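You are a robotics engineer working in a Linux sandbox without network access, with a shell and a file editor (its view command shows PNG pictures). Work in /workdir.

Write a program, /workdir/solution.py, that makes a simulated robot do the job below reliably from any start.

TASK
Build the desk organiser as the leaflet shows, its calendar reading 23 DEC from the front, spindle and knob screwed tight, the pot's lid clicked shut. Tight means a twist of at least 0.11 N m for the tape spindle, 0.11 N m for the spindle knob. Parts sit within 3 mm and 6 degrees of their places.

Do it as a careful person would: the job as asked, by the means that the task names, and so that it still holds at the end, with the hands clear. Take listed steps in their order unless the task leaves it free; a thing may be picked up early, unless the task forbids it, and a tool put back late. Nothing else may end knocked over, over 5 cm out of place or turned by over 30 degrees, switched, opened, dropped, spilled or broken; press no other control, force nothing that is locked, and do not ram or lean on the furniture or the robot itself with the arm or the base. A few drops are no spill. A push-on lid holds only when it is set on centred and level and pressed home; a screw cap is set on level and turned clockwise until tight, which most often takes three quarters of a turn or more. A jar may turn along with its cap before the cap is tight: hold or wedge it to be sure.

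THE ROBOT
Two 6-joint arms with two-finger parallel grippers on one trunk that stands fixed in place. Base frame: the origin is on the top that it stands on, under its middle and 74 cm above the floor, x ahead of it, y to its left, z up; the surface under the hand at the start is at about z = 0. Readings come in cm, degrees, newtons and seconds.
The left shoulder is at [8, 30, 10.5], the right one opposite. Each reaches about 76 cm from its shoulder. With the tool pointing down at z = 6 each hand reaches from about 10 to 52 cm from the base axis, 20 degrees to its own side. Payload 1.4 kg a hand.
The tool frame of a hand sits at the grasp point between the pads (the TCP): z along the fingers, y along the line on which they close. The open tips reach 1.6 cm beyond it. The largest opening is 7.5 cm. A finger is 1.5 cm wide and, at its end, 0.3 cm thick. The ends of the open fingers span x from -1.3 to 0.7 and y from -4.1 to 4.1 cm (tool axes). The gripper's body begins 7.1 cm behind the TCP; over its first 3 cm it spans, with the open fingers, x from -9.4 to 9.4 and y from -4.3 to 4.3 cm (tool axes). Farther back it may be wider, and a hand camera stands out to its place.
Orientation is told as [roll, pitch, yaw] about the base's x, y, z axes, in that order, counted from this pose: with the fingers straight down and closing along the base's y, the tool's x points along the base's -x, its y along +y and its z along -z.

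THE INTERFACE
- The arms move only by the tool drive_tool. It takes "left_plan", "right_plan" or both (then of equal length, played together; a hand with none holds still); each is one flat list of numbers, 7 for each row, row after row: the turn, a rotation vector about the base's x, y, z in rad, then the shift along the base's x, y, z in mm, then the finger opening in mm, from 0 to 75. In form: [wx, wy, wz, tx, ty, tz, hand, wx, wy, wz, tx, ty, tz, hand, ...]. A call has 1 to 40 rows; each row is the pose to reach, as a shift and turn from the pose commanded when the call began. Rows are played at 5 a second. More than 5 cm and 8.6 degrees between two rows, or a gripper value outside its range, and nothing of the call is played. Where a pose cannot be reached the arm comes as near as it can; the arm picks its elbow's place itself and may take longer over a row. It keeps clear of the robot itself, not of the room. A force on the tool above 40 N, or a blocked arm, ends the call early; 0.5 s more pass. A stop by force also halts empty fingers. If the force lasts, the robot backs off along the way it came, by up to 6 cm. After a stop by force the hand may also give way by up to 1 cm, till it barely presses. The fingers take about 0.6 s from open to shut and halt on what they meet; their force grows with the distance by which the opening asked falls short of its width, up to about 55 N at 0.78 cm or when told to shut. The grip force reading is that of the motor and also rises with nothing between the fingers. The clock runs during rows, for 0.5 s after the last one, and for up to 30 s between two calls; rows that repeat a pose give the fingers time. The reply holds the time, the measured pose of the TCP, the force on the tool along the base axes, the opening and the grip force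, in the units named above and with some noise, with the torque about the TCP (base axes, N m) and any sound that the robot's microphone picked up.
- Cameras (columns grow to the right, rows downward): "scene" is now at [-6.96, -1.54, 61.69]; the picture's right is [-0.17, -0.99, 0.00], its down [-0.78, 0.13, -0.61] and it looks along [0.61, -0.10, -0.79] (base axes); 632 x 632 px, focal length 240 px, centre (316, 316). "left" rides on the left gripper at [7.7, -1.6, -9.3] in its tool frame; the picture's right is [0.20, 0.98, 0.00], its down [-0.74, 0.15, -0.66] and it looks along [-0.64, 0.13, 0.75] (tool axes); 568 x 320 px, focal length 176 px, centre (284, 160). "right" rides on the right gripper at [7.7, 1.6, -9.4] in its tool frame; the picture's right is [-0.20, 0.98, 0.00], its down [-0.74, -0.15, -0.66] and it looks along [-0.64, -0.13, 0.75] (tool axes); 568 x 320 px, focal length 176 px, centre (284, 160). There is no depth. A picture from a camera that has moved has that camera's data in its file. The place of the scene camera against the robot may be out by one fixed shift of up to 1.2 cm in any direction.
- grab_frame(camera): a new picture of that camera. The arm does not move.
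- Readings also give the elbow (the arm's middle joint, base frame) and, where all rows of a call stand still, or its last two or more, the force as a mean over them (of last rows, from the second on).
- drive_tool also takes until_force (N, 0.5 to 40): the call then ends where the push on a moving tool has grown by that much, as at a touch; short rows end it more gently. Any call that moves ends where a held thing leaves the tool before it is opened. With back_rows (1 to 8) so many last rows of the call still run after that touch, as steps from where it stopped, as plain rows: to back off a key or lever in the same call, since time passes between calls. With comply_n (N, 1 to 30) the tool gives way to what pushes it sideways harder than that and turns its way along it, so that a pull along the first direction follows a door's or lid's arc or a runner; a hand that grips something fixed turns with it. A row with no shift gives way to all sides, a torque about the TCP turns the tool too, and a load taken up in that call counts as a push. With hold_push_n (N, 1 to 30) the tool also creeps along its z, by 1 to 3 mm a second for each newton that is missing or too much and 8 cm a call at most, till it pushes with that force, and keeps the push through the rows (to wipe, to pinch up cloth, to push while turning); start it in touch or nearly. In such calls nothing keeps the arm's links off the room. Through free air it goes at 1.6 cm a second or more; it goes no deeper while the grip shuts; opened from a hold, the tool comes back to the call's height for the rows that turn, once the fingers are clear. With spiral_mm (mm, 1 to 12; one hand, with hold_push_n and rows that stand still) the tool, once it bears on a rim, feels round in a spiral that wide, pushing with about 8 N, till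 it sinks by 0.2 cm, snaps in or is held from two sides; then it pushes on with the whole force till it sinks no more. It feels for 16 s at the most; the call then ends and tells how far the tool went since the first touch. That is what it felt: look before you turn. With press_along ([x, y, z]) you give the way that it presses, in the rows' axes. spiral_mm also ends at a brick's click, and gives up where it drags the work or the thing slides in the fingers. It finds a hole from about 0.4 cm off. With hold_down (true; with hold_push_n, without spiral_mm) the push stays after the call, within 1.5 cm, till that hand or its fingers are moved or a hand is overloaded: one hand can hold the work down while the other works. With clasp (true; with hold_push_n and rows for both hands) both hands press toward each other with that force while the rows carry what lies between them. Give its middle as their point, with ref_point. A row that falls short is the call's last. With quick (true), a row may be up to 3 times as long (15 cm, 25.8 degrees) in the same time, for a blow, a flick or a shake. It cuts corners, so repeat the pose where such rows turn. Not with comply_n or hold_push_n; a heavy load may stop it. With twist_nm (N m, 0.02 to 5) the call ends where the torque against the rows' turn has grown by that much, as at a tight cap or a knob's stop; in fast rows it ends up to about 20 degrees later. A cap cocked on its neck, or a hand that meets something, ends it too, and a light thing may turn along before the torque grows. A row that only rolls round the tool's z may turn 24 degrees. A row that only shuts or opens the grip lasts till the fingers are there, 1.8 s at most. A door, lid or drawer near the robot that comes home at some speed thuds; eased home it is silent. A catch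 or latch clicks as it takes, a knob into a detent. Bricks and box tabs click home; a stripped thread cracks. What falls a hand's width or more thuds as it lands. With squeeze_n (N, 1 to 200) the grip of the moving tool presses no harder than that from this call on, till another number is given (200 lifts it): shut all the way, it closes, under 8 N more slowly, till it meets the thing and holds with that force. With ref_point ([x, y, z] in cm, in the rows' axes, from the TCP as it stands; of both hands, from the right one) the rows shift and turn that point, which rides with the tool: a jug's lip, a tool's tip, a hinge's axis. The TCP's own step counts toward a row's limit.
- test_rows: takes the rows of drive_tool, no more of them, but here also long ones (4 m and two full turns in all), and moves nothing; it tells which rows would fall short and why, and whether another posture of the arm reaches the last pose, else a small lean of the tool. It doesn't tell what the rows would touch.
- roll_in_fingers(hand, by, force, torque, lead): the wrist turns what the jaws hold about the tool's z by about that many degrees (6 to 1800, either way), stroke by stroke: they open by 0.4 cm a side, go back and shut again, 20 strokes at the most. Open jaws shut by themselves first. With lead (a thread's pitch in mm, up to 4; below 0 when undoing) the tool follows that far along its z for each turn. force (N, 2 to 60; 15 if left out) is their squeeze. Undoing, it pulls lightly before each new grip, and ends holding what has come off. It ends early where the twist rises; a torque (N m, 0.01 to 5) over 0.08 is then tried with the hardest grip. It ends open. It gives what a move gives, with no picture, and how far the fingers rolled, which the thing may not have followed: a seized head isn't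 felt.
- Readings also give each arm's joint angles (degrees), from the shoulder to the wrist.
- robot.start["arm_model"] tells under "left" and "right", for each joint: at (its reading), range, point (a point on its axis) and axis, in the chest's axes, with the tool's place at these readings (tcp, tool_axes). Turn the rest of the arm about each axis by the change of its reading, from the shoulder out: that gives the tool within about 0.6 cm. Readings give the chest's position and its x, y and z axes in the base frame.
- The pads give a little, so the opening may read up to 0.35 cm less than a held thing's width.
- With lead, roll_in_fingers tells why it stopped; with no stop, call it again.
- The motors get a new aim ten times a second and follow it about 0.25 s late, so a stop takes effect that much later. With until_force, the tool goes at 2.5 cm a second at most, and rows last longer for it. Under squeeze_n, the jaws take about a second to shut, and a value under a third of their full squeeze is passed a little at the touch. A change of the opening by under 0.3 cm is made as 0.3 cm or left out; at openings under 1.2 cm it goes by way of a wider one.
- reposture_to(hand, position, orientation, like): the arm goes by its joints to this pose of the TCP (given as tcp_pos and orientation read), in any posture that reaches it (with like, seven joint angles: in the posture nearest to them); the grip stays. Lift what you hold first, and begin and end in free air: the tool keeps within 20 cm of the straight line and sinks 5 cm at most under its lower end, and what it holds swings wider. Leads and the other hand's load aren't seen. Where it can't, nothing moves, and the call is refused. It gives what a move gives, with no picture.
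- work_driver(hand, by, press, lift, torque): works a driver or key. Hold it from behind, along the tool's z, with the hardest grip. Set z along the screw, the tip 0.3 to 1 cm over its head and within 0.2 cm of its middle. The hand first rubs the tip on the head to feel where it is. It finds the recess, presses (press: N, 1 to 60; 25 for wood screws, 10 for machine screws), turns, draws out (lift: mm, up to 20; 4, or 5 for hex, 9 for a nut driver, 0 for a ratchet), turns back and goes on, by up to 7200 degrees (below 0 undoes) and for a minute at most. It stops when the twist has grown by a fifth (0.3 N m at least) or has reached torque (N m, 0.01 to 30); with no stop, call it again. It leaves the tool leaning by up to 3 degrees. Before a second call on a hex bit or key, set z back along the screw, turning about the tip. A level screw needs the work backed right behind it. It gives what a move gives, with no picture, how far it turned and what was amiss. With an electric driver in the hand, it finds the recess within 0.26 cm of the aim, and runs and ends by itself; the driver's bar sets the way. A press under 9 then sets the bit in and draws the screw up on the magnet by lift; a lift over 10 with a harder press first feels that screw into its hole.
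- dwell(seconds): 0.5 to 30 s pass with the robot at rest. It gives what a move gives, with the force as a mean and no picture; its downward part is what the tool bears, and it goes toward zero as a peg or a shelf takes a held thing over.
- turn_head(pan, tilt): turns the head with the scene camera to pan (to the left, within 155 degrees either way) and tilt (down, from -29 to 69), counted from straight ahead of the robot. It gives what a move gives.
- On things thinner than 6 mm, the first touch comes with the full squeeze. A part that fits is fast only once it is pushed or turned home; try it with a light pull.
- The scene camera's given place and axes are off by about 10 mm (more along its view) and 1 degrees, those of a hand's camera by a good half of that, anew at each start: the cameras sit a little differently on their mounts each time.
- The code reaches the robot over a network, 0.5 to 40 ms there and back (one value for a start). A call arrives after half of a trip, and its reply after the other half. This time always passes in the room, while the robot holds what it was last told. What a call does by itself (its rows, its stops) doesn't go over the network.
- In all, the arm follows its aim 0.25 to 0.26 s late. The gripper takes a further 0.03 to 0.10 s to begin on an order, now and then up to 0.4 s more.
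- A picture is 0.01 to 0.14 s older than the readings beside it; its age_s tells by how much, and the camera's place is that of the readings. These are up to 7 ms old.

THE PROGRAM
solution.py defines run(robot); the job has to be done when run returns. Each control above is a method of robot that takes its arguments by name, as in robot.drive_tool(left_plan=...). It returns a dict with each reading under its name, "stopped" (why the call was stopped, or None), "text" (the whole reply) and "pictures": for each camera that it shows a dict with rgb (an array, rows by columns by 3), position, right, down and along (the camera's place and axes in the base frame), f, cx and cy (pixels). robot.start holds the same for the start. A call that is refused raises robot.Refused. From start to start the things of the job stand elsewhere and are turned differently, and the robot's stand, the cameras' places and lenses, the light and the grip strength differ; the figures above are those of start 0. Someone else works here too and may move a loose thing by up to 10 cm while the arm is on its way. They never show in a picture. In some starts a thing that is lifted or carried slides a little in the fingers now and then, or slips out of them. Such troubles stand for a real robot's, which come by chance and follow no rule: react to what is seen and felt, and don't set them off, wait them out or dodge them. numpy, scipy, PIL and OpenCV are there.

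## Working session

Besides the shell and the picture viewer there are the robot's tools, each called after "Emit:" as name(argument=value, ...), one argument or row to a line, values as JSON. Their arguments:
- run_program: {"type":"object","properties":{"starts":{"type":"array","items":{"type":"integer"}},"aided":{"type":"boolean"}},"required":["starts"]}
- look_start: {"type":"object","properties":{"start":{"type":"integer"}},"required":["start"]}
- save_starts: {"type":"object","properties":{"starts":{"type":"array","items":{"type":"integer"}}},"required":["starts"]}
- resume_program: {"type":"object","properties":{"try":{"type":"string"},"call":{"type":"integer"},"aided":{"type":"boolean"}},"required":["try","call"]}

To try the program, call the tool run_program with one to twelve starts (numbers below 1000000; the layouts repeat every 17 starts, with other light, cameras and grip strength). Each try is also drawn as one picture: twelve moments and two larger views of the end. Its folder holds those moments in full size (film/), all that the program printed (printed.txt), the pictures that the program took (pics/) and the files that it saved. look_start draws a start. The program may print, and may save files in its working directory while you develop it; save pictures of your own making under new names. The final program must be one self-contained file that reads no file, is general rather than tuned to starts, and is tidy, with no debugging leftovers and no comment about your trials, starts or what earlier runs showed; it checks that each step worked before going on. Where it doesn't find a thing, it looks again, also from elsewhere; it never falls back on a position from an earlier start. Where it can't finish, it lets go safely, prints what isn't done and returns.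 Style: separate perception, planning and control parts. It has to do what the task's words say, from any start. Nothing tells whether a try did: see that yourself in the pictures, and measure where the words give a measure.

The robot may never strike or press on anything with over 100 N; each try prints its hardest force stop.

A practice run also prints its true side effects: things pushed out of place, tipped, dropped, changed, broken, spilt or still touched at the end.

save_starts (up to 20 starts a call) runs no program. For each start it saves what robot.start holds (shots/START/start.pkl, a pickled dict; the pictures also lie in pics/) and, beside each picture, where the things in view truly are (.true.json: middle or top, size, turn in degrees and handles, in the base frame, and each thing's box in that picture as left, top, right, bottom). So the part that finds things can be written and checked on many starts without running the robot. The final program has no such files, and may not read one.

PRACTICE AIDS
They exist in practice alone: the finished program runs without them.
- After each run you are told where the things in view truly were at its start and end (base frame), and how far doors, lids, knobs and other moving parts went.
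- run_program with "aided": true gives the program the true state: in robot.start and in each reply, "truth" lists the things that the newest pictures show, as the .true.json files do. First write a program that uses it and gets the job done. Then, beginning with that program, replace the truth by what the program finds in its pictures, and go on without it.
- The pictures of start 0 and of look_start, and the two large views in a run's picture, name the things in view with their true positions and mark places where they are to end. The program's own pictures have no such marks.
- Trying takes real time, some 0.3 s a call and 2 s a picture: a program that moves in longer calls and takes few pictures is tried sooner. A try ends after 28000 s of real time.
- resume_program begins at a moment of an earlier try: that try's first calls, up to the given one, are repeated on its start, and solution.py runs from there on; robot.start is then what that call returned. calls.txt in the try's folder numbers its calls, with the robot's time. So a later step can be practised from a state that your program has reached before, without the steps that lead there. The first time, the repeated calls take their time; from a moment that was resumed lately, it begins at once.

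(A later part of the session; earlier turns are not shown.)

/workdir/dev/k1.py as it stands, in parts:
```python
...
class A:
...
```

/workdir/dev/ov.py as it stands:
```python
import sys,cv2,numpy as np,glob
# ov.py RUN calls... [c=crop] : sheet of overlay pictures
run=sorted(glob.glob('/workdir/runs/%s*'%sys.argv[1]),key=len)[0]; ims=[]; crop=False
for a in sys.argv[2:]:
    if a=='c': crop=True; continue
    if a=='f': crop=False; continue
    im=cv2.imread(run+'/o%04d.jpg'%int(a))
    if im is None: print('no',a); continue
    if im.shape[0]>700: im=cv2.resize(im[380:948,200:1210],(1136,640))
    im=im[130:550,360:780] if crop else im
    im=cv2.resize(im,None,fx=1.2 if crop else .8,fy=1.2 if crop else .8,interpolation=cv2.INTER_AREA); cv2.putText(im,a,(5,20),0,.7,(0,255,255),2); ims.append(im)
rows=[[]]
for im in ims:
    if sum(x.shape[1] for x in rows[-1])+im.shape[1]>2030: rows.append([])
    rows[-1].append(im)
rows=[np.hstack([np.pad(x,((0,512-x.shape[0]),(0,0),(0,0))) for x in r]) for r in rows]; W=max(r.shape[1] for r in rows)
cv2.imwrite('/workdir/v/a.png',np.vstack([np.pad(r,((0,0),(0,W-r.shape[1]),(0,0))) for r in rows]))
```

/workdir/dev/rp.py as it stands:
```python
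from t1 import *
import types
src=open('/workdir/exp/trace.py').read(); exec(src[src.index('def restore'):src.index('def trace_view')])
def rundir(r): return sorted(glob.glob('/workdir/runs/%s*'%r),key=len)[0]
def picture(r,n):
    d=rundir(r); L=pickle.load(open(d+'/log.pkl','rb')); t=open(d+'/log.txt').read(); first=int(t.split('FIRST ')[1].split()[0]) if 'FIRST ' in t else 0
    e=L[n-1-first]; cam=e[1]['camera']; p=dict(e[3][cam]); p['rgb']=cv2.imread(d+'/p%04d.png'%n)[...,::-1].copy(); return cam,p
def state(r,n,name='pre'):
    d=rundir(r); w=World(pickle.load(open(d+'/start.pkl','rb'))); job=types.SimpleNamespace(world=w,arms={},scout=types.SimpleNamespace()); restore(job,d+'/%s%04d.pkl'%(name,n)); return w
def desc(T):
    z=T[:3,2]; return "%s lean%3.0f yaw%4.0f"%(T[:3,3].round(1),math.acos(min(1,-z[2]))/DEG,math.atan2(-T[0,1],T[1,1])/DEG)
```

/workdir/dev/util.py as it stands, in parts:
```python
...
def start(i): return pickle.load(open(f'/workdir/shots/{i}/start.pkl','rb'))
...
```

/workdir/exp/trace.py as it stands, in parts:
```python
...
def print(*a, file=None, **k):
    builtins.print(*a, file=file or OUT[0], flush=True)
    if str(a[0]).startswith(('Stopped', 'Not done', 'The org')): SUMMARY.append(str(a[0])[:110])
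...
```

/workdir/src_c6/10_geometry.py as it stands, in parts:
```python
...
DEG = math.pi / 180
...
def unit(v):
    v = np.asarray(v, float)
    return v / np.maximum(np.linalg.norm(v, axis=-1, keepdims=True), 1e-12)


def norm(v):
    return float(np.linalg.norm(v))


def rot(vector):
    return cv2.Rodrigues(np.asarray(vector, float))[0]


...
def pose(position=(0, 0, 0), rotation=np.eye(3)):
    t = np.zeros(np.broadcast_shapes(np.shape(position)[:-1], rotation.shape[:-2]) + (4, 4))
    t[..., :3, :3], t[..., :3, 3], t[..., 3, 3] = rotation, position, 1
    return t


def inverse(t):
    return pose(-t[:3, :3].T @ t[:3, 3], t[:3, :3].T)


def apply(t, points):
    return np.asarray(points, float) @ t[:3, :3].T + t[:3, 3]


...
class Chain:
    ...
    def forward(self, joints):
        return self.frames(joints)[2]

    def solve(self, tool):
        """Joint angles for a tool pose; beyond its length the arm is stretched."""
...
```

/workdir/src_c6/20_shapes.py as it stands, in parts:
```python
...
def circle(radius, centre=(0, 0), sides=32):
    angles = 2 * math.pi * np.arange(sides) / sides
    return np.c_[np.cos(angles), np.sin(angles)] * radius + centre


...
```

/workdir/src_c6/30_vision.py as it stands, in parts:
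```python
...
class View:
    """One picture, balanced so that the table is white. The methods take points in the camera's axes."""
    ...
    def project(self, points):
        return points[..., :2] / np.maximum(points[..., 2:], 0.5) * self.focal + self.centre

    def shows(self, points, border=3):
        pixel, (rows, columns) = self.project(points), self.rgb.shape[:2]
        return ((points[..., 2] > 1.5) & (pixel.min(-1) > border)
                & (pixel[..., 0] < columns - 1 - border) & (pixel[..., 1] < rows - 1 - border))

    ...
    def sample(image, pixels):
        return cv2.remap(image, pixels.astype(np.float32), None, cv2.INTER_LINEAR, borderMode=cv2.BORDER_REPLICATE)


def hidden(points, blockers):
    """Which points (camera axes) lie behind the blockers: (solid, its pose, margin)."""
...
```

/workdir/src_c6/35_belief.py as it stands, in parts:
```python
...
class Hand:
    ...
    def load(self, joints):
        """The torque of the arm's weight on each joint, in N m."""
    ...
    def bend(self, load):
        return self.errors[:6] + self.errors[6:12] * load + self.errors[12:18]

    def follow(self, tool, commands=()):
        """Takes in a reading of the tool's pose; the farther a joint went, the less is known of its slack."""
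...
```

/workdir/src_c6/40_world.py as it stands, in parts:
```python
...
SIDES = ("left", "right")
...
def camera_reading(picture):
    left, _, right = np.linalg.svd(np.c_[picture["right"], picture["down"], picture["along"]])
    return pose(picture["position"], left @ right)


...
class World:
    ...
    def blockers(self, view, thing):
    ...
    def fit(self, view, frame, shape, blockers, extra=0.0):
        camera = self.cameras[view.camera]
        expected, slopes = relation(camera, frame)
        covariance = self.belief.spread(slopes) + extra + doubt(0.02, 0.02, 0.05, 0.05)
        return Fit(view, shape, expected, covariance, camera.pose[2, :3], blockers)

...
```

```bash
cd /workdir; awk '/MOVE call 40[0-9]|MOVE call 39[0-9]/{f=1} f' runs/020_start48/log.txt | grep -v "settle\|merits\|lead" | cut -c1-330 | head -110
```

```text
MOVE call 405 cpu 43 pot right [ 31.5 -41.    3.7] lean0 yaw-110 -> [ 26.4 -26.1   4.2] lean0 yaw68 seat
  SETBACK the arm fell short
MOVE call 407 cpu 44 pot right [ 31.5 -41.    3.7] lean0 yaw-110 -> [ 26.4 -26.1   4.2] lean0 yaw68 seat
  SETBACK the arm fell short
MOVE call 408 cpu 45 pot right [ 31.5 -41.    3.7] lean0 yaw-110 -> [ 26.4 -26.1   4.2] lean0 yaw68 seat
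  SETBACK the arm fell short
MOVE call 409 cpu 47 pot right [ 31.5 -41.    3.7] lean0 yaw-110 -> [ 26.4 -26.1   4.2] lean0 yaw68 seat
  look 412 right 
  pick pot seen True [-0.03  0.17 -0.05] [-0.08  0.51  0.  ]
  gripped 4.22 4.4
  grasped None
  look 418 right 
  held False True [0. 0. 0. 0. 0. 0.] [ 0.14 -0.1   3.06]
  look 420 right 
  held False True [0. 0. 0. 0. 0. 0.] [-0.09 -0.    1.52]
  probe 0.47 [-0.11  0.07  0.19]
  slid [0.11 0.03 0.04]
  probe 0.3 [-0.01  0.03  0.03]
  look 425 right 
  held False True [0. 0. 0. 0. 0. 0.] [0.07 0.01 0.07]
  down True [0.07 0.01 0.05]
  look 427 right 
  released True [ 0.01  0.02 -0.02] 0.18
MOVE call 427 cpu 49 lid right [ 31.3 -47.1   3.7] lean1 yaw-110 -> [ 26.4 -26.1   6.9] lean0 yaw8 seat
  look 429 right 
  pick lid seen True [ 0. -0.  0.] [-0.04  0.04 -0.  ]
  gripped 1.48 1.6
  grasped None
  look 434 right 
  held True True [-0.01 -0.02  0.01 -0.58  0.31  0.  ] [ 0.06 -0.01  2.59]
  look 436 right 
  held True True [-0.02 -0.03  0.01 -0.69  0.4  -0.  ] [-0.03 -0.04  1.05]
  probe 0.2 [-0.07  0.04  0.06]
  look 438 right 
  held True True [-0.01 -0.01  0.02 -0.56  0.38 -0.  ] [-0.11 -0.02  0.12]
  down True [-0.11 -0.02  0.11]
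   > 440 drive_tool {'until_force': 32} t 1029.9 F [0.9, -0.8, 21.1] grip 1.44 49.9  ['heard: snap']
  look 443 right 
  released True [-0.02 -0.   -0.  ] 0.11
MOVE call 443 cpu 51 teal cup right [ 39.3 -50.5   8.1] lean5 yaw-50 -> [ 34.1 -18.3   8.7] lean7 yaw28 seat
  look 445 right 
  pick teal cup seen True [-0.14  0.07 -0.05] [-1.83 -1.32  0.  ]
  gripped 4.64 4.8
  grasped None
  look 450 right 
  held False True [0. 0. 0. 0. 0. 0.] [ 0.64 -0.11  3.13]
  look 452 right 
  held False True [0. 0. 0. 0. 0. 0.] [0.41 0.03 1.65]
  probe 0.47 [ 0.34  0.14 -0.08]
  slid [ 0.11  0.13 -0.1 ]
  probe 0.3 [-0.    0.12 -0.14]
  look 460 right 
  held False True [0. 0. 0. 0. 0. 0.] [ 0.01  0.1  -0.09]
  down True [ 0.01  0.1  -0.1 ]
  look 462 right 
  released False [ 0.  0. -0.] 0.0
  view teal cup [ 34.15 -18.29   5.85] right
  look 465 right 
MOVE call 465 cpu 53 orange cup right [ 40.1 -64.3   3.2] lean40 yaw71 -> [ 14.2 -59.    2.9] lean38 yaw0 spot
  look 467 right orange cup:illegible
  pick orange cup seen True [-0.02 -0.02 -0.  ] [179.96  -0.    -0.09]
  SETBACK something has moved
  view orange cup [ 39.94 -65.04   4.25] right
  look 469 right orange cup:illegible
  view orange cup [ 39.94 -65.04   4.25] right
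  look 471 right orange cup:illegible
  view orange cup [ 39.93 -65.04   4.25] right
  look 473 right 
MOVE call 473 cpu 54 orange cup right [ 40.1 -64.3   3.2] lean40 yaw71 -> [ 14.2 -59.    2.9] lean38 yaw0 spot
  look 475 right orange cup:illegible
  pick orange cup seen True [-0.01 -0.01 -0.  ] [179.95  -0.    -0.06]
  SETBACK something has moved
  view orange cup [ 39.93 -65.03   4.25] right
  look 477 right orange cup:illegible
  view orange cup [ 39.92 -65.03   4.25] right
  look 479 right orange cup:illegible
  view orange cup [ 39.92 -65.02   4.25] right
  look 481 right 
MOVE call 481 cpu 56 orange cup right [ 40.1 -64.3   3.2] lean40 yaw71 -> [ 14.2 -59.    2.9] lean38 yaw0 spot
  look 483 right orange cup:illegible
  pick orange cup seen True [-0.01 -0.01 -0.  ] [179.97  -0.    -0.04]
  SETBACK something has moved
  view orange cup [ 39.91 -65.02   4.25] right
  look 485 right orange cup:illegible
  view orange cup [ 39.91 -65.02   4.25] right
  look 487 right orange cup:illegible
  view orange cup [ 39.91 -65.02   4.25] right
  look 489 right 
MOVE call 489 cpu 57 orange cup right [ 40.1 -64.3   3.2] lean40 yaw71 -> [ 14.2 -59.    2.9] lean38 yaw0 spot
  look 491 right orange cup:illegible
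  pick orange cup seen True [-0.01 -0.   -0.  ] [179.98  -0.    -0.03]
  SETBACK something has moved
  view orange cup [ 39.9  -65.02   4.25] right
  look 493 right orange cup:illegible
  view orange cup [ 39.9  -65.02   4.25] right
  look 495 right orange cup:illegible
  view orange cup [ 39.9  -65.01   4.25] right
  look 497 right orange cup:illegible
  view orange cup [ 39.9  -65.01   4.25] right
  look 499 right 
MOVE call 499 cpu 58 orange cup right [ 39.8 -65.3   6.3] lean13 yaw-61 -> [ 33.8 -24.7   7.2] lean22 yaw68 seat
  look 501 right 
  pick orange cup seen True [-0. -0. -0.] [-0.03 -0.02  0.  ]
  gripped 4.68 4.8
  grasped None
  look 509 right 
  held True True [ 0.01 -0.01 -0.01  0.17 -0.15  0.  ] [0.51 0.02 2.84]
  look 511 right 
  held True True [ 0.   -0.01 -0.01  0.3  -0.09  0.  ] [ 0.28 -0.02  1.51]
  probe 0.47 [0.29 0.03 0.18]
```

```bash
cd /workdir; python3 - <<'E'
import pickle
L=pickle.load(open('runs/020_start48/log.pkl','rb'))
for n in (406,407,408,409,410):
    e=L[n-1]; print(n,e[0],len(e[1].get('right_plan',[]))//7,[l for l in e[2]['text'].split('\n') if 'reach' in l or 'joint' in l and l.startswith('right') or l.startswith('right_tcp') or l.startswith('right_ori')])
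E
python3 dev/ov.py 020_start48 f 465 467 469 473; cat dev/vs.py
```

```text
406 drive_tool 0 ['right_tcp_pos: [5.52, -56.2, 17.7]', 'right_orientation: [0.6, -11.9, -90.1]', 'right_joint angles: [-91.4, -2.4, 0.0, 94.2, 76.3, 89.1, -1.2]']
407 drive_tool 0 ['left hand out of reach, approached as far as the arm can: row 5 (row 5: joint 4 at its end (1 is at the shoulder); short by 1.8 cm and 1.0 degrees)', 'right_tcp_pos: [5.53, -56.21, 17.71]', 'right_orientation: [0.6, -11.9, -90.1]', 'right_joint angles: [-91.3, -2.4, 0.0, 94.2, 76.3, 89.1, -1.2]']
408 drive_tool 0 ['left hand out of reach, approached as far as the arm can: row 3 (row 3: joint 4 at its end (1 is at the shoulder); short by 0.9 cm and 0.0 degrees)', 'right_tcp_pos: [5.52, -56.21, 17.71]', 'right_orientation: [0.6, -11.9, -90.1]', 'right_joint angles: [-91.4, -2.4, 0.0, 94.2, 76.3, 89.1, -1.2]']
409 drive_tool 0 ['left hand out of reach, approached as far as the arm can: row 3 (row 3: joint 4 at its end (1 is at the shoulder); short by 1.0 cm and 0.0 degrees)', 'right_tcp_pos: [5.52, -56.21, 17.71]', 'right_orientation: [0.6, -11.9, -90.1]', 'right_joint angles: [-91.4, -2.4, 0.0, 94.2, 76.3, 89.1, -1.2]']
410 drive_tool 0 ['right_tcp_pos: [5.51, -56.22, 17.71]', 'right_orientation: [0.6, -11.9, -90.1]', 'right_joint angles: [-91.4, -2.4, 0.0, 94.2, 76.3, 89.1, -1.2]']
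from rp import *
# vs.py part RUN... : end faces of a vessel as sampled, with votes
name=sys.argv[1]; tiles=[]
for run in sys.argv[2:]:
    k=0
    for f in sorted(glob.glob(rundir(run)+'/pre*.pkl')):
        n=int(f[-8:-4]); w=state(run,n); t=w.things[name]
        if not t.known or t.seated or t.holder: continue
        cam,p=picture(run,n); v=View(cam,p,w.whites.get(cam))
        if cam in SIDES: w.hands[cam].follow(camera_reading(p)@inverse(w.mounts[cam]))
        P=inverse(w.cameras[cam].pose)@t.pose
        if not v.shows(P[None,:3,3],15).all(): continue
        F=w.fit(v,t,t.shape,w.blockers(v,t))
        if F.quality<.6: continue
        P=F.place; s=-np.sign(P[:3,2]@P[:3,3]); c=apply(P,s*t.shape.size[2]/2*Z); sharp=-unit(c)@P[:3,2]*s*v.focal/c[2]
        if sharp<2.5: continue
        g=np.mgrid[-3:3:.04,-3:3:.04]; pts=apply(P,np.dstack([g[1],g[0],0*g[0]+s*t.shape.size[2]/2]).reshape(-1,3)).reshape(150,150,3)
        im=v.sample(v.rgb,v.project(pts)); im=(255*(im/255.)**.7).astype('u1'); v0=t.votes.copy(); t.read_faces(v,F.place,w.blockers(v,t))
        cv2.putText(im,'%s %d s%.1f'%(run[-2:],n,sharp),(2,12),0,.4,(255,0,0),1); cv2.putText(im,'%+d q%.2f %s'%(s,F.quality,(t.votes-v0).round(1)),(2,145),0,.38,(255,0,0),1)
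        tiles.append(im); k+=1
        if k>=12: break
while len(tiles)%12: tiles.append(0*tiles[0])
cv2.imwrite('/workdir/v/a.png',np.vstack([np.hstack(tiles[i:i+12]) for i in range(0,len(tiles),12)])[...,::-1])
```

View /workdir/v/a.png

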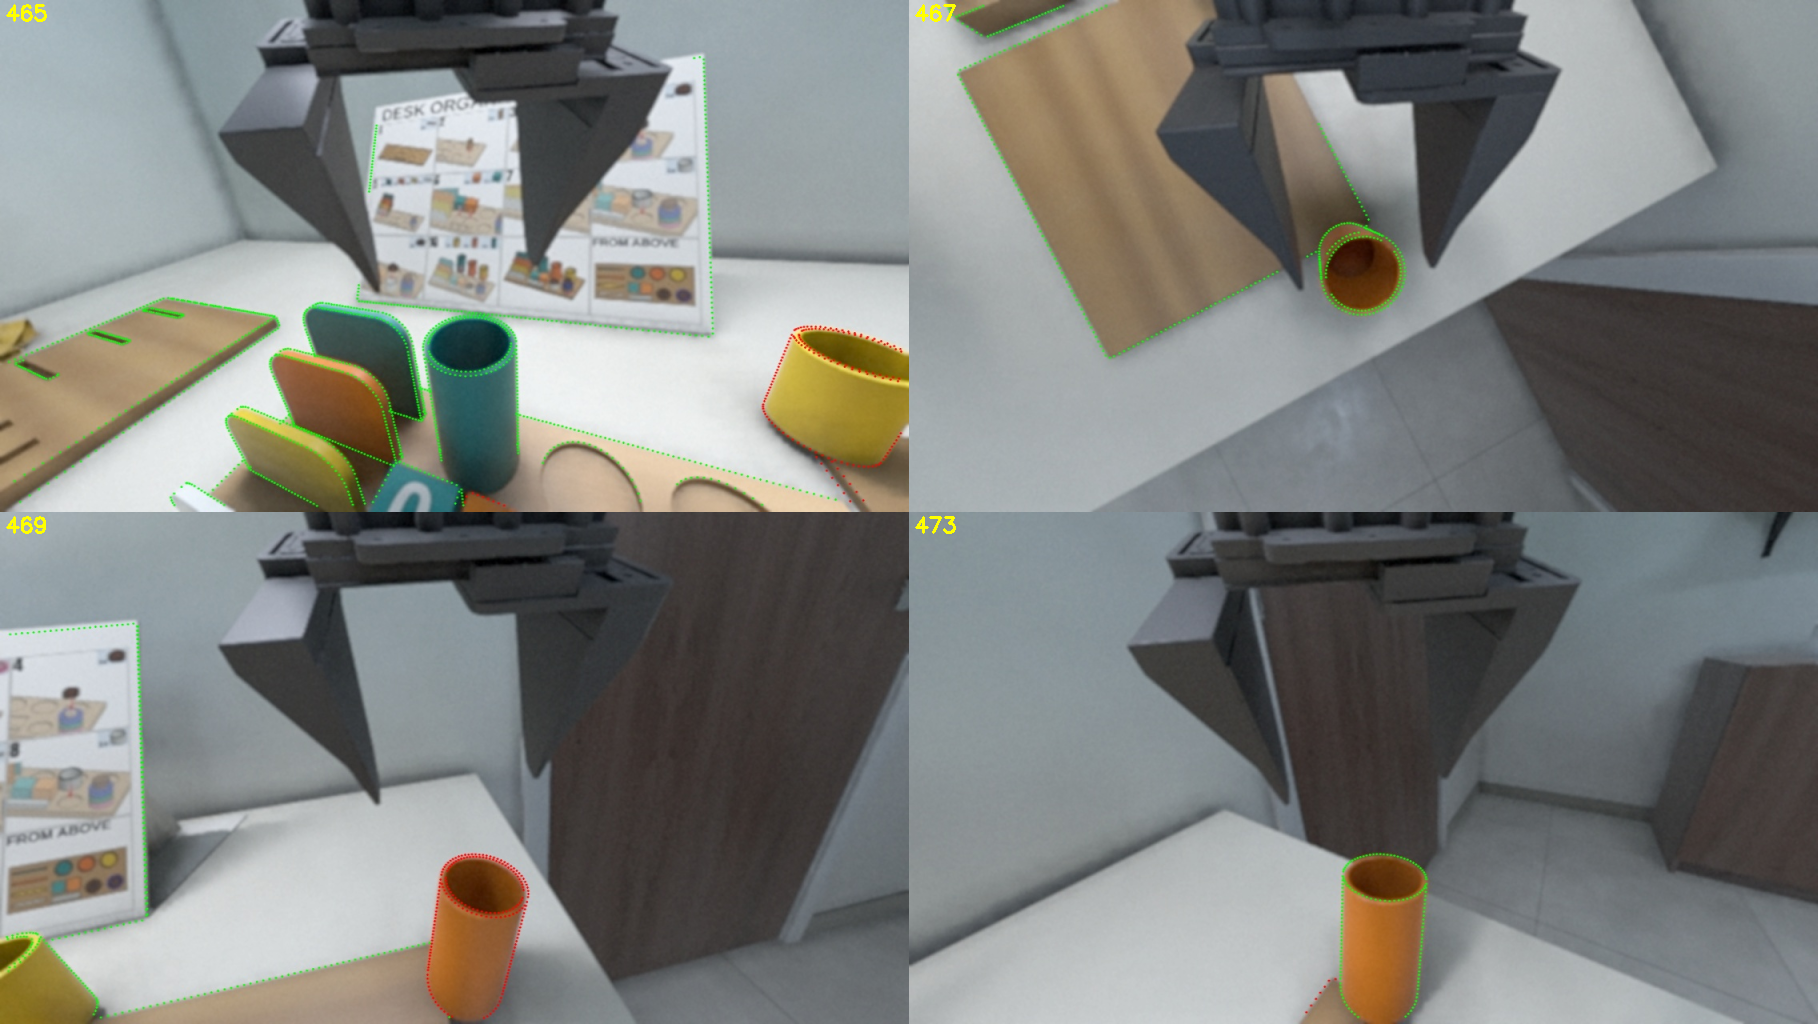

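```bash
cd /workdir/dev; cat > vs3.py <<'E'
from rp import *
# collect end-face patches of vessels, with labels
R=[]
for d in sorted(glob.glob('../runs/020_*'))+sorted(glob.glob('../runs/016_*')):
    run=os.path.basename(d); F=sorted(glob.glob(d+'/pre*.pkl')); last={}
    for f in F:
        n=int(f[-8:-4]); w=state(run,n); v=None
        for name in ('pot','teal cup','orange cup','yellow cup'):
            t=w.things[name]
            if not t.known or t.seated: continue
            if v is None:
                try: cam,p=picture(run,n)
                except Exception: break
                v=View(cam,p,w.whites.get(cam))
                if cam in SIDES: w.hands[cam].follow(camera_reading(p)@inverse(w.mounts[cam]))
            C=w.cameras[cam].pose; P=inverse(C)@t.pose
            s=-np.sign(P[:3,2]@P[:3,3]); c=apply(P,s*t.shape.size[2]/2*Z); sharp=-unit(c)@P[:3,2]*s*v.focal/max(c[2],1)
            if sharp<1.8 or not v.shows(c[None],10).all(): continue
            key=(name,cam); 
            if key in last and norm(last[key]-P[:3,3])<1.5: continue
            last[key]=P[:3,3]
            B=w.blockers(v,t); Fi=w.fit(v,t,t.shape,B)
            if Fi.quality<.72 or Fi.length<40: continue
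            P=Fi.place; r=t.shape.size[0]/2
            rad=np.r_[r+.3,r-.12,r-.5,r-.9,r-1.4,r-1.9]
            pts=apply(P,np.vstack([np.c_[circle(x),np.full(32,s*t.shape.size[2]/2)] for x in rad]))
            if not v.shows(pts).all() or hidden(pts[32:],B).mean()>.2: continue
            seen=v.sample(v.balanced,v.project(pts[None]))[0].reshape(6,32,3)
            ax=(t.pose[:3,2]*s)
            R.append(dict(run=run,n=n,name=name,cam=cam,sharp=sharp,seen=seen,axis=ax,held=bool(t.holder),s=s,at=t.pose[:3,3]))
    print(run,len(R),flush=True)
pickle.dump(R,open('vs3.pkl','wb'))
E
time OMP_NUM_THREADS=1 python3 vs3.py
```

```text
020_start34 53
020_start37 104
020_start38 146
020_start39 193
020_start40 240
020_start43 292
020_start44 328
020_start48 380
020_start52 466
020_start54 528
020_start58 583
020_start69 648
016_start19 731
016_start23 755
016_start24 769
016_start25 805
016_start27 816
016_start28 872
016_start29 910
016_start30 959
016_start31 1110
016_start32 1168
016_start33 1201
016_start35 1261
real	2m17.775s
user	2m5.376s
sys	0m6.818s
```

```bash
cd /workdir/dev; cat > vs4.py <<'E'
from rp import *
R=pickle.load(open('vs3.pkl','rb'))
up=[r for r in R if r['axis'][2]>.8]; ly=[r for r in R if abs(r['axis'][2])<.3 and not r['held']]
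def feats(r):
    s=r['seen'].max(2)+.05; L=np.log(s)
    old=np.percentile(L[1]-L[3],20); mean=(L[1]-L[3:].mean(0)).mean(); spread=L[2:].std(); 
    # after a linear trend
    a=np.arange(32)*2*np.pi/32; rad=np.array([2.3,1.9,1.5,1.,.5])[:,None]; A=np.c_[(rad*np.cos(a)).ravel(),(rad*np.sin(a)).ravel(),np.ones(160)]; y=L[1:].ravel(); res=(y-A@np.linalg.lstsq(A,y)[0]).std()
    return old,mean,spread,res,np.percentile(L[1],70)-np.percentile(L[3:],20)
for name in ('pot','teal cup','orange cup','yellow cup'):
    for lo,hi in ((1.8,3),(3,5),(5,99)):
        F=np.array([feats(r) for r in up if r['name']==name and lo<r['sharp']<=hi])
        if len(F): print(name,lo,len(F),*['%s'%np.percentile(F[:,i],(0,5,50)).round(2) for i in range(5)])
for r in ly: print(r['run'],r['n'],r['name'],r['cam'],'s%.1f'%r['sharp'],r['axis'].round(1),np.round(feats(r),2))
E
OMP_NUM_THREADS=1 python3 vs4.py
```

```text
pot 1.8 24 [0.42 0.43 0.63] [0.6  0.67 0.89] [0.15 0.16 0.22] [0.26 0.29 0.37] [0.74 0.79 1.06]
pot 3 72 [-0.5   0.41  0.78] [0.51 0.61 0.94] [0.08 0.09 0.14] [0.28 0.31 0.38] [0.8  0.91 1.06]
pot 5 342 [-0.5   0.21  0.78] [0.32 0.54 0.95] [0.07 0.09 0.16] [0.18 0.26 0.39] [0.59 0.72 1.06]
teal cup 1.8 100 [0.02 0.3  0.78] [0.64 0.7  1.05] [0.11 0.17 0.28] [0.29 0.31 0.44] [0.82 0.89 1.23]
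teal cup 3 41 [0.36 0.41 0.83] [0.68 0.74 1.14] [0.12 0.17 0.24] [0.3  0.32 0.47] [0.87 1.01 1.37]
teal cup 5 57 [-0.25  0.06  0.68] [0.55 0.66 1.  ] [0.09 0.14 0.23] [0.34 0.35 0.43] [0.94 1.01 1.41]
orange cup 1.8 59 [-0.41 -0.07  0.39] [0.18 0.21 0.64] [0.09 0.1  0.18] [0.12 0.14 0.28] [0.33 0.39 0.82]
orange cup 3 33 [-0.15  0.11  0.56] [0.34 0.41 0.79] [0.09 0.11 0.18] [0.17 0.21 0.32] [0.52 0.59 0.94]
orange cup 5 67 [-0.61 -0.24  0.5 ] [0.27 0.4  0.75] [0.08 0.1  0.19] [0.23 0.25 0.34] [0.67 0.72 1.02]
yellow cup 1.8 93 [0.14 0.35 0.78] [0.4  0.59 0.97] [0.1  0.11 0.21] [0.24 0.25 0.4 ] [0.72 0.77 1.11]
yellow cup 3 123 [-0.39  0.6   0.82] [0.58 0.8  0.99] [0.11 0.13 0.18] [0.26 0.35 0.4 ] [0.72 0.99 1.14]
yellow cup 5 139 [-0.43 -0.15  0.77] [0.25 0.36 0.98] [0.06 0.09 0.14] [0.22 0.26 0.4 ] [0.66 0.78 1.11]
020_start37 9 teal cup right s4.4 [-1. -0. -0.] [0.22 0.28 0.12 0.14 0.46]
020_start37 23 teal cup right s6.0 [-1. -0. -0.] [0.1  0.19 0.11 0.13 0.31]
020_start37 31 teal cup right s3.8 [-1. -0. -0.] [0.01 0.23 0.1  0.13 0.49]
020_start37 33 teal cup right s4.0 [-1. -0. -0.] [-0.04  0.19  0.11  0.13  0.46]
020_start37 80 teal cup right s4.6 [-1.  0. -0.] [-0.04  0.11  0.1   0.1   0.35]
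020_start37 88 teal cup right s3.6 [-1.  0. -0.] [-0.08  0.14  0.11  0.11  0.42]
020_start37 96 teal cup right s4.6 [-1.  0. -0.] [-0.01  0.22  0.12  0.14  0.45]
020_start37 98 teal cup right s4.2 [-1.  0. -0.] [0.   0.18 0.11 0.12 0.41]
020_start37 141 teal cup right s3.5 [-1.  0. -0.] [0.12 0.24 0.08 0.12 0.43]
020_start37 143 teal cup right s3.7 [-1.  0. -0.] [0.06 0.24 0.08 0.13 0.42]
020_start37 185 teal cup right s5.3 [-1.  0. -0.] [0.06 0.17 0.08 0.11 0.33]
020_start37 189 teal cup right s4.7 [-1.  0. -0.] [0.07 0.14 0.09 0.1  0.32]
020_start37 372 teal cup right s3.4 [-1.  0. -0.] [0.02 0.25 0.06 0.14 0.45]
020_start37 449 teal cup right s6.6 [-1.  0. -0.] [0.03 0.09 0.07 0.06 0.2 ]
020_start37 458 teal cup right s6.9 [0.5 0.9 0. ] [-0.07  0.01  0.07  0.03  0.17]
020_start43 13 pot right s4.5 [-0.7  0.7 -0.1] [-0.05  0.06  0.16  0.08  0.29]
020_start52 15 teal cup scene s2.1 [-1.   0.1  0. ] [0.06 0.27 0.07 0.16 0.45]
020_start52 17 teal cup right s6.5 [-1.   0.1  0. ] [0.04 0.1  0.1  0.07 0.28]
020_start52 31 teal cup right s2.1 [-1.   0.1 -0. ] [0.22 0.38 0.1  0.16 0.61]
020_start52 56 teal cup right s2.2 [-1.   0.1 -0. ] [0.42 0.52 0.11 0.22 0.66]
020_start52 60 teal cup right s4.0 [-1.   0.1 -0. ] [0.19 0.36 0.07 0.16 0.51]
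020_start52 64 teal cup right s5.6 [-1.   0.1 -0. ] [-0.01  0.11  0.07  0.07  0.29]
020_start52 68 teal cup right s6.4 [-1.   0.1 -0. ] [0.04 0.15 0.08 0.09 0.34]
020_start52 74 teal cup right s5.0 [-1.   0.1 -0. ] [0.23 0.3  0.1  0.14 0.42]
020_start52 82 teal cup right s4.0 [-1.   0.1 -0. ] [0.28 0.34 0.08 0.16 0.52]
020_start52 88 teal cup right s4.3 [-1.   0.1 -0. ] [0.18 0.32 0.07 0.16 0.47]
020_start52 131 teal cup right s4.7 [-1.   0.1 -0. ] [0.19 0.26 0.08 0.13 0.43]
020_start52 152 teal cup right s4.6 [-1.   0.1 -0. ] [0.15 0.27 0.08 0.14 0.39]
020_start52 188 teal cup right s4.6 [-1.   0.1 -0. ] [-0.1   0.19  0.09  0.14  0.39]
020_start52 193 teal cup right s3.6 [-1.   0.1 -0. ] [0.27 0.37 0.1  0.17 0.54]
020_start52 195 teal cup right s3.7 [-1.   0.1 -0. ] [0.27 0.33 0.09 0.15 0.51]
020_start52 238 teal cup right s5.1 [-1.   0.1 -0. ] [0.13 0.27 0.08 0.14 0.42]
020_start52 242 teal cup right s4.7 [-1.   0.1 -0. ] [0.11 0.26 0.09 0.13 0.49]
020_start52 369 teal cup right s2.6 [-1.   0.1 -0. ] [-0.15  0.26  0.15  0.19  0.49]
020_start52 392 teal cup left s2.0 [-1.   0.1 -0. ] [-0.06  0.26  0.06  0.17  0.5 ]
020_start52 427 teal cup right s2.1 [-1.   0.1 -0. ] [-0.01  0.23  0.08  0.15  0.43]
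020_start52 450 teal cup right s3.0 [-1.   0.1 -0. ] [0.11 0.27 0.06 0.14 0.45]
020_start52 471 teal cup right s3.5 [-1.   0.1 -0. ] [0.21 0.36 0.08 0.17 0.53]
020_start52 473 teal cup right s3.6 [-1.   0.1 -0. ] [0.23 0.38 0.09 0.18 0.54]
020_start52 483 teal cup right s8.8 [-1.   0.1 -0. ] [-0.04  0.06  0.06  0.05  0.24]
020_start54 11 teal cup right s4.8 [-1.  0. -0.] [0.09 0.25 0.11 0.14 0.52]
020_start54 13 teal cup right s3.3 [-1. -0. -0.] [0.24 0.46 0.1  0.21 0.7 ]
020_start54 25 teal cup right s5.4 [-1. -0. -0.] [0.05 0.25 0.11 0.13 0.54]
020_start54 33 teal cup right s3.8 [-1. -0. -0.] [0.1  0.37 0.09 0.19 0.65]
020_start54 39 teal cup right s4.2 [-1. -0. -0.] [0.07 0.31 0.1  0.16 0.59]
020_start54 78 teal cup right s5.7 [-1. -0. -0.] [0.   0.21 0.1  0.14 0.52]
020_start54 82 teal cup right s4.6 [-1. -0. -0.] [-0.01  0.24  0.09  0.15  0.55]
020_start54 89 teal cup right s3.6 [-1. -0. -0.] [0.09 0.27 0.1  0.15 0.56]
020_start54 97 teal cup right s4.6 [-1. -0. -0.] [0.07 0.27 0.1  0.15 0.55]
020_start54 99 teal cup right s4.2 [-1. -0. -0.] [0.09 0.29 0.1  0.15 0.58]
020_start54 123 teal cup right s2.8 [-1. -0. -0.] [0.06 0.25 0.04 0.13 0.38]
020_start54 125 teal cup right s3.1 [-1. -0. -0.] [0.02 0.23 0.04 0.12 0.39]
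020_start54 131 teal cup right s3.5 [-1. -0. -0.] [0.26 0.46 0.23 0.28 0.61]
020_start54 133 teal cup right s3.1 [-1. -0. -0.] [0.01 0.22 0.04 0.12 0.38]
020_start54 142 teal cup right s3.5 [-1. -0. -0.] [0.22 0.34 0.08 0.16 0.51]
020_start54 144 teal cup right s3.7 [-1. -0. -0.] [0.2  0.33 0.07 0.16 0.51]
020_start54 187 teal cup right s5.4 [-1. -0. -0.] [0.08 0.24 0.07 0.14 0.45]
020_start54 191 teal cup right s4.2 [-1. -0. -0.] [0.14 0.28 0.07 0.14 0.47]
020_start54 200 teal cup scene s1.9 [-1. -0. -0.] [0.18 0.35 0.06 0.16 0.53]
020_start54 456 teal cup right s6.0 [-1. -0. -0.] [0.04 0.1  0.06 0.07 0.2 ]
020_start54 466 teal cup right s6.4 [-1.  -0.3 -0. ] [-0.01  0.05  0.05  0.05  0.11]
020_start69 25 teal cup right s6.5 [-1.   0.1 -0. ] [-0.01  0.05  0.09  0.07  0.19]
020_start69 30 teal cup right s4.0 [-1.   0.1 -0. ] [-0.12  0.11  0.08  0.13  0.35]
020_start69 32 teal cup right s4.2 [-1.   0.1 -0. ] [-0.02  0.2   0.06  0.13  0.36]
020_start69 74 teal cup right s5.4 [-1.   0.1 -0. ] [-0.13  0.06  0.07  0.1   0.3 ]
020_start69 78 teal cup right s4.4 [-1.   0.1 -0. ] [-0.02  0.12  0.06  0.09  0.24]
020_start69 99 teal cup right s5.3 [-1.   0.1 -0. ] [-0.19  0.06  0.06  0.1   0.27]
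020_start69 113 teal cup right s10.0 [-1.   0.1 -0. ] [-0.14  0.1   0.05  0.1   0.35]
020_start69 118 teal cup right s4.7 [-1.   0.1 -0. ] [-0.1   0.06  0.08  0.09  0.3 ]
020_start69 125 teal cup right s5.5 [-1.   0.1 -0. ] [-0.19  0.06  0.07  0.11  0.27]
020_start69 127 teal cup right s5.1 [-1.   0.1 -0. ] [-0.23  0.06  0.07  0.13  0.34]
020_start69 129 teal cup right s4.5 [-1.   0.1 -0. ] [-0.16  0.04  0.08  0.1   0.28]
020_start69 134 teal cup right s4.0 [-1.   0.1 -0. ] [-0.06  0.12  0.09  0.1   0.37]
020_start69 136 teal cup right s4.2 [-1.   0.1 -0. ] [0.04 0.15 0.08 0.1  0.36]
020_start69 320 teal cup right s2.1 [-1.   0.1 -0. ] [-0.15  0.14  0.06  0.14  0.29]
020_start69 363 teal cup right s4.6 [-1.   0.1 -0. ] [-0.06  0.12  0.08  0.1   0.25]
020_start69 379 teal cup right s8.9 [-1.   0.1 -0. ] [-0.14  0.03  0.06  0.07  0.3 ]
016_start19 35 pot right s4.6 [-0.7  0.7 -0.1] [0.02 0.12 0.22 0.11 0.61]
016_start35 11 teal cup right s5.0 [-1.  0.  0.] [-0.03  0.07  0.09  0.05  0.25]
016_start35 13 teal cup right s3.0 [-1.  0.  0.] [-0.    0.12  0.08  0.07  0.27]
016_start35 17 pot right s4.6 [-0.7  0.7 -0.1] [0.02 0.1  0.17 0.09 0.44]
016_start35 17 teal cup right s2.3 [-1.  0.  0.] [0.32 0.35 0.09 0.16 0.5 ]
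016_start35 31 teal cup right s6.4 [-1.  0. -0.] [0.01 0.06 0.08 0.05 0.22]
016_start35 39 teal cup right s3.6 [-1.  0. -0.] [0.15 0.25 0.08 0.13 0.44]
016_start35 41 teal cup right s3.8 [-1.  0. -0.] [0.22 0.28 0.08 0.14 0.44]
016_start35 84 teal cup right s4.8 [-1.  0. -0.] [0.07 0.2  0.08 0.11 0.42]
016_start35 88 teal cup right s3.9 [-1.  0. -0.] [0.2  0.26 0.07 0.12 0.43]
016_start35 127 teal cup right s9.9 [-1.  0. -0.] [-0.01  0.03  0.05  0.04  0.12]
016_start35 132 teal cup right s3.7 [-1.  0. -0.] [0.18 0.29 0.07 0.14 0.5 ]
016_start35 148 teal cup right s4.0 [-1.  0. -0.] [0.15 0.24 0.09 0.13 0.45]
016_start35 376 teal cup right s3.6 [-1.  0. -0.] [-0.09  0.15  0.06  0.1   0.35]
016_start35 414 teal cup right s4.2 [-1.  0. -0.] [-0.04  0.09  0.07  0.06  0.27]
016_start35 418 teal cup right s4.1 [-1.  0. -0.] [-0.    0.1   0.07  0.06  0.28]
016_start35 428 teal cup right s4.2 [-1.  0. -0.] [-0.01  0.1   0.07  0.06  0.3 ]
016_start35 432 teal cup right s4.1 [-1.  0. -0.] [-0.01  0.09  0.07  0.06  0.27]
016_start35 440 teal cup right s4.2 [-1.  0. -0.] [-0.    0.09  0.07  0.05  0.3 ]
016_start35 452 teal cup right s5.6 [-1.  0.  0.] [-0.08  0.1   0.06  0.08  0.27]
016_start35 456 teal cup right s5.2 [-1.  0.  0.] [0.04 0.19 0.08 0.1  0.4 ]
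016_start35 470 teal cup right s4.3 [-1.  0.  0.] [0.02 0.1  0.07 0.06 0.25]
016_start35 474 teal cup right s4.3 [-1.  0.  0.] [0.02 0.1  0.07 0.06 0.27]
016_start35 480 teal cup right s4.3 [-1.  0.  0.] [0.01 0.1  0.07 0.06 0.3 ]
016_start35 488 teal cup right s4.3 [-1.  0.  0.] [0.01 0.09 0.08 0.06 0.31]
016_start35 492 teal cup right s4.3 [-1.   0.1  0. ] [-0.01  0.1   0.07  0.06  0.3 ]
016_start35 504 teal cup right s5.6 [-1.   0.1  0. ] [-0.05  0.11  0.07  0.08  0.33]
016_start35 508 teal cup right s5.2 [-1.   0.1  0. ] [-0.01  0.17  0.08  0.1   0.35]
016_start35 522 teal cup right s4.2 [-1.   0.1  0. ] [0.02 0.11 0.07 0.06 0.31]
016_start35 530 teal cup right s4.3 [-1.   0.1  0. ] [0.02 0.11 0.07 0.06 0.32]
```

```bash
cd /workdir/dev; cat cc.py; grep -n "MOVE call 3[6-9]" ../runs/020_start48/log.txt; python3 - <<'E'
import pickle, numpy as np
np.set_printoptions(precision=2,suppress=True,linewidth=200)
L=pickle.load(open('../runs/020_start48/log.pkl','rb'))
for n in range(402,412):
    e=L[n-1]
    if e[0]!='drive_tool': continue
    P=np.reshape(e[1].get('left_plan',[]),(-1,7))
    print(n,len(P),e[2]['left_tcp_pos'],e[2]['left_orientation'],e[2]['left_joint angles'])
    if n in (407,408): print(P[:7])
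E
```

```text
import sys,pickle,glob,numpy as np
# cc.py RUN from to : the calls with readings
d=sorted(glob.glob('/workdir/runs/%s*'%sys.argv[1]),key=len)[0]; L=pickle.load(open(d+'/log.pkl','rb'))
t=open(d+'/log.txt').read(); first=int(t.split('FIRST ')[1].split()[0]) if 'FIRST ' in t else 0
for n in range(int(sys.argv[2]),min(int(sys.argv[3]),len(L)+first)+1):
    name,kw,r,_=L[n-1-first]
    if name!='drive_tool': print(n,name,kw); continue
    s='left' if 'left_plan' in kw else 'right'; p=np.array(kw[s+'_plan']).reshape(-1,7)
    keys = ('clock', 'left', 'right', 'chest', 'head pan', 'stops so far')
    extra = [l for l in r['text'].split('\n') if l.strip() and not l.startswith(keys)]
    print(n,s[0],len(p),p[-1,3:].round(0),'tcp',r[s+'_tcp_pos'],'F',r[s+'_wrist_force'],'op',r[s+'_opening'],'q',np.round(r[s+'_joint angles'][:6],0),r['stopped'] or '',' '.join(extra)[:200])
440:MOVE call 386 cpu 41 month bar left [24.2 18.   4.7] lean15 yaw-91 -> [ 24.9 -18.2   3.8] lean15 yaw-92 seat
402 3 [23.31, -19.03, 5.11] [1.5, -20.1, -94.2] [70.3, 52.2, 0.0, 45.8, 63.0, 83.4, -22.5]
404 7 [23.39, -19.2, 6.99] [1.3, -20.2, -94.1] [70.2, 54.5, 0.0, 37.1, 69.3, 83.1, -22.6]
406 9 [18.27, -16.41, 6.63] [-2.0, -9.6, -93.7] [75.1, 57.2, 0.0, 32.2, 82.2, 85.0, -18.4]
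407 35 [19.25, -14.65, 10.13] [-1.4, -11.0, -93.1] [73.5, 50.3, 0.0, 36.8, 82.9, 85.0, -19.3]
[[  0.     0.     0.     0.     0.     0.    75.  ]
 [ -0.    -0.    -0.     4.72   3.62   6.8   75.  ]
 [ -0.01  -0.    -0.     6.     6.82  13.79  75.  ]
 [ -0.01  -0.    -0.     8.51  13.82  28.21  75.  ]
 [ -0.03  -0.01   0.01  15.74  23.72  51.18  75.  ]
 [ -0.09  -0.03   0.03  31.48  30.53  76.07  75.  ]
 [ -0.14  -0.05   0.05  46.85  39.5  101.62  75.  ]]
408 32 [20.01, -13.46, 12.36] [-0.7, -12.4, -93.4] [72.2, 46.0, 0.0, 39.4, 83.2, 84.9, -20.7]
[[ -0.01  -0.     0.     4.15   3.19   8.94  75.  ]
 [ -0.02  -0.     0.     6.09   5.92  15.47  75.  ]
 [ -0.03  -0.01   0.    10.16  12.28  29.72  75.  ]
 [ -0.05  -0.01   0.07  27.69  22.37  44.36  75.  ]
 [ -0.07  -0.02   0.18  56.09  34.85  54.57  75.  ]
 [ -0.1   -0.02   0.29  82.34  48.78  64.82  75.  ]
 [ -0.12  -0.03   0.41 107.53  64.53  75.1   75.  ]]
409 30 [20.92, -12.72, 14.52] [0.4, -14.8, -93.8] [70.9, 42.7, 0.0, 40.2, 83.4, 84.6, -22.3]
410 29 [23.98, 48.92, 17.68] [-1.0, -9.7, 34.0] [-46.4, -0.5, 0.0, 92.3, 78.9, 87.0, -12.2]
411 0 [23.97, 48.92, 17.68] [-1.0, -9.7, 34.1] [-46.4, -0.5, 0.0, 92.3, 78.9, 87.0, -12.2]
```

```bash
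cd /workdir/dev; cat > jr.py <<'E'
from rp import *
S=pickle.load(open('../runs/020_start48/start.pkl','rb')); print(S['arm_model']['left']['range'])
Q=[]
for d in sorted(glob.glob('../runs/020_*')):
    L=pickle.load(open(d+'/log.pkl','rb'))
    for n,e in enumerate(L,1):
        if e[0]=='drive_tool':
            s='left' if 'left_plan' in e[1] else 'right'; Q.append(e[2][s+'_joint angles'])
            if 'out of reach' in e[2]['text']: print(d[-10:],n,Q[-1],[l for l in e[2]['text'].split('\n') if 'reach' in l][0][55:])
Q=np.array(Q); print(Q.min(0),Q.max(0)); print(np.sort(Q[:,4])[-30:]); print(np.sort(Q[:,3])[:30])
w=state('020_start48',405); L=pickle.load(open('../runs/020_start48/log.pkl','rb')); S=pickle.load(open('../runs/020_start48/pre0405.pkl','rb')); ch=w.hands['left'].chain
cmd=S['arms']['left'][0]; print('cmd',cmd/DEG,'joints',w.hands['left'].joints/DEG)
for n in (406,407):
    P=np.reshape(L[n-1][1]['left_plan'],(-1,7)); o=ch.forward(cmd)
    for r in P[:9]: q=ch.solve(pose(o[:3,3]+r[3:6]/10,rot(r[:3])@o[:3,:3])); print(n,(q/DEG).round(1))
    cmd=q
E
OMP_NUM_THREADS=1 python3 jr.py
```

```text
[[-148.0, 173.0], [-88.0, 118.0], [0.0, 0.0], [2.0, 175.0], [-88.0, 88.0], [2.0, 178.0], [-118.0, 118.0]]
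20_start48 407 [73.5, 50.3, 0.0, 36.8, 82.9, 85.0, -19.3] n: row 5 (row 5: joint 4 at its end (1 is at the shoulder); short by 1.8 cm and 1.0 degrees)
20_start48 408 [72.2, 46.0, 0.0, 39.4, 83.2, 84.9, -20.7] n: row 3 (row 3: joint 4 at its end (1 is at the shoulder); short by 0.9 cm and 0.0 degrees)
20_start48 409 [70.9, 42.7, 0.0, 40.2, 83.4, 84.6, -22.3] n: row 3 (row 3: joint 4 at its end (1 is at the shoulder); short by 1.0 cm and 0.0 degrees)
[ -93.5  -47.4    0.    30.4    3.7   42.8 -115. ] [ 76.4  59.6   0.  157.1  88.2 137.  115.4]
[84.9 85.  85.  85.2 85.2 85.2 85.3 85.5 85.6 85.6 85.8 85.9 86.  86.  86.1 86.2 86.4 86.4 86.5 86.5 86.6 86.7 86.9 87.  87.  87.2 87.3 87.4 87.9 88.2]
[30.4 30.4 30.5 32.2 32.6 32.8 33.3 33.6 34.7 34.9 34.9 36.1 36.4 36.8 37.1 37.2 37.3 37.3 38.4 38.4 38.4 38.5 38.7 39.1 39.1 39.4 39.5 39.5 39.8 39.9]
cmd [-70.019  54.692  37.106  69.349   6.897  22.755] joints [-70.242  54.404  37.346  69.157   6.843  22.521]
406 [-70.9  56.   34.5  71.9   6.6  22. ]
406 [-71.3  56.   34.4  73.3   6.4  21.6]
406 [-71.9  56.1  34.1  75.6   6.2  21. ]
406 [-72.7  56.2  33.8  78.1   6.   20.3]
406 [-73.5  56.3  33.5  81.    5.7  19.5]
406 [-74.3  56.4  33.1  83.9   5.4  18.7]
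406 [-74.8  56.4  33.   85.3   5.3  18.3]
406 [-75.1  56.5  32.8  86.7   5.2  17.9]
406 [-75.1  56.5  32.8  86.7   5.2  17.9]
407 [-75.1  56.5  32.8  86.7   5.2  17.9]
407 [-74.5  55.7  32.8  87.4   5.1  18.7]
407 [-74.3  54.8  32.8  88.1   5.2  18.9]
407 [-73.8  53.   32.7  89.7   5.2  19.4]
407 [-72.6  50.1  32.5  91.6   5.3  20.2]
407 [-70.4  47.2  31.5  92.2   5.4  21.1]
407 [-68.1  44.3  30.3  92.9   5.5  21.9]
407 [-65.8  41.6  29.   93.8   5.7  22.8]
407 [-63.5  38.9  27.4  94.7   5.9  23.6]
```

```bash
cd /workdir/dev; cat > jr2.py <<'E'
from rp import *
for d in sorted(glob.glob('../runs/020_*')):
    run=os.path.basename(d); n=int(sorted(glob.glob(d+'/pre*.pkl'))[-1][-8:-4]); w=state(run,n); L=pickle.load(open(d+'/log.pkl','rb'))
    for s in SIDES:
        Q=np.array([e[2][s+'_joint angles'] for e in L if e[0]=='drive_tool']); h=w.hands[s]; i=Q[:,4].argmax(); q=np.r_[-Q[i,0],Q[i,1],Q[i,3],Q[i,4],90-Q[i,5],-Q[i,6]]*DEG
        print(run,s,'off',(h.errors[:6]/DEG).round(1),'max pitch',np.sort(Q[:,4])[-3:],'bend there',(h.bend(h.load(q))[3]/DEG).round(1),'roll',Q[:,6].min(),Q[:,6].max())
E
OMP_NUM_THREADS=1 python3 jr2.py; python3 cc.py 020_start48 402 410
```

```text
020_start34 left off [-0.3 -0.1 -0.   2.6  0.4  0.7] max pitch [79.1 80.6 87. ] bend there 2.9 roll -62.7 79.6
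020_start34 right off [-0.4  0.3  0.1  2.1  0.3  0.8] max pitch [82.8 83.  83.5] bend there 2.1 roll -106.9 108.1
020_start37 left off [ 0.2  0.3  0.3  2.4  0.5 -1.5] max pitch [84.9 86.4 87.4] bend there 3.0 roll -90.3 88.0
020_start37 right off [ 0.2  0.5 -0.1  1.7  0.1  0.7] max pitch [83.1 85.2 85.2] bend there 1.7 roll -107.6 112.5
020_start38 left off [-0.1  0.4  0.3 -3.2 -2.3 -1.6] max pitch [81.6 84.1 86.1] bend there -3.2 roll -57.6 91.7
020_start38 right off [-0.5  0.7 -0.1  5.1 -1.9 -2.1] max pitch [81.4 81.4 82.6] bend there 5.2 roll -105.2 109.0
020_start39 left off [-1.   0.3 -0.5 -2.4  0.6  0.5] max pitch [85.6 85.6 86.7] bend there -2.2 roll -40.6 107.8
020_start39 right off [-0.7  0.2 -0.3  2.2  0.5 -0.7] max pitch [79.3 81.7 81.7] bend there 2.1 roll -110.5 110.0
020_start40 left off [ 1.7  0.8  0.4  2.  -1.   0.2] max pitch [78.3 79.5 80.8] bend there 2.1 roll -57.5 83.8
020_start40 right off [ 1.2  0.3  0.4  2.9 -1.1 -1.5] max pitch [79.2 81.6 82.2] bend there 3.0 roll -105.3 109.0
020_start43 left off [ 0.5 -0.   0.3 -1.1  0.7 -2.6] max pitch [80.9 81.  86.5] bend there -1.0 roll -84.4 89.9
020_start43 right off [ 0.6  0.4  0.4  2.1  0.8 -2. ] max pitch [81.5 82.6 85.2] bend there 2.2 roll -105.8 111.0
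020_start44 left off [ 0.6  1.  -0.1  0.   0.9 -2.9] max pitch [86.9 87.9 88.2] bend there 0.1 roll -50.1 83.8
020_start44 right off [ 0.7  0.5  0.3 -2.   0.4 -5.2] max pitch [82.2 82.8 85. ] bend there -1.9 roll -104.7 115.4
020_start48 left off [-0.9  0.3 -0.2  5.2 -1.  -2.3] max pitch [83.2 83.4 84.3] bend there 5.6 roll -110.7 94.0
020_start48 right off [-0.5  0.2 -0.1  3.   1.5 -0.6] max pitch [83.6 83.6 85.9] bend there 3.1 roll -115.0 112.8
020_start52 left off [-0.6 -0.2 -0.3 -1.5  0.1 -0.1] max pitch [84.3 86.6 87.2] bend there -1.5 roll -85.9 86.6
020_start52 right off [-0.6  0.6 -0.1 -3.4  0.5  0.2] max pitch [84.  85.5 86.2] bend there -3.4 roll -109.2 112.5
020_start54 left off [ 0.7  0.1  0.4  2.4  0.5 -1.4] max pitch [86.5 87.  87.3] bend there 2.9 roll -58.5 84.4
020_start54 right off [0.8 0.4 0.  1.8 0.1 0.1] max pitch [82.8 83.  85. ] bend there 1.8 roll -103.7 110.5
020_start58 left off [-0.9  0.8  1.2 -0.8  0.4 -1.6] max pitch [84.5 84.8 86.4] bend there -0.9 roll -97.2 85.4
020_start58 right off [ 0.5  0.4  0.   0.1 -2.   5.1] max pitch [82.  82.2 86. ] bend there 0.1 roll -113.3 109.5
020_start69 left off [-0.3 -0.1 -0.4 -1.4  0.1 -0.5] max pitch [80.6 82.3 83.8] bend there -1.4 roll -81.3 85.9
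020_start69 right off [-0.2  0.8 -0.2 -3.6  0.5 -0.2] max pitch [84.  85.3 86. ] bend there -3.4 roll -113.8 111.3
402 l 3 [ 3.  3. -2.  0.] tcp [23.31, -19.03, 5.11] F [-0.2, -0.6, 0.8] op 1.48 q [70. 52.  0. 46. 63. 83.]  
403 grab_frame {'camera': 'left'}
404 l 7 [ 0. -1. 18. 20.] tcp [23.39, -19.2, 6.99] F [-2.2, 5.1, -1.3] op 1.98 q [70. 54.  0. 37. 69. 83.]  
405 grab_frame {'camera': 'left'}
406 l 9 [-59.  47.   2.  20.] tcp [18.27, -16.41, 6.63] F [1.0, -1.2, -0.9] op 1.98 q [75. 57.  0. 32. 82. 85.]  
407 l 35 [ 64. 633. 107.  75.] tcp [19.25, -14.65, 10.13] F [3.6, -12.1, 2.2] op 7.48 q [74. 50.  0. 37. 83. 85.]  
408 l 32 [ 52. 617.  74.  75.] tcp [20.01, -13.46, 12.36] F [1.3, -3.6, -1.0] op 7.48 q [72. 46.  0. 39. 83. 85.]  
409 l 30 [ 44. 605.  51.  75.] tcp [20.92, -12.72, 14.52] F [2.4, -6.6, 2.2] op 7.48 q [71. 43.  0. 40. 83. 85.]  
410 l 29 [ 35. 598.  30.  75.] tcp [23.98, 48.92, 17.68] F [0.5, 0.5, 0.8] op 7.48 q [-46.  -0.   0.  92.  79.  87.]  
```

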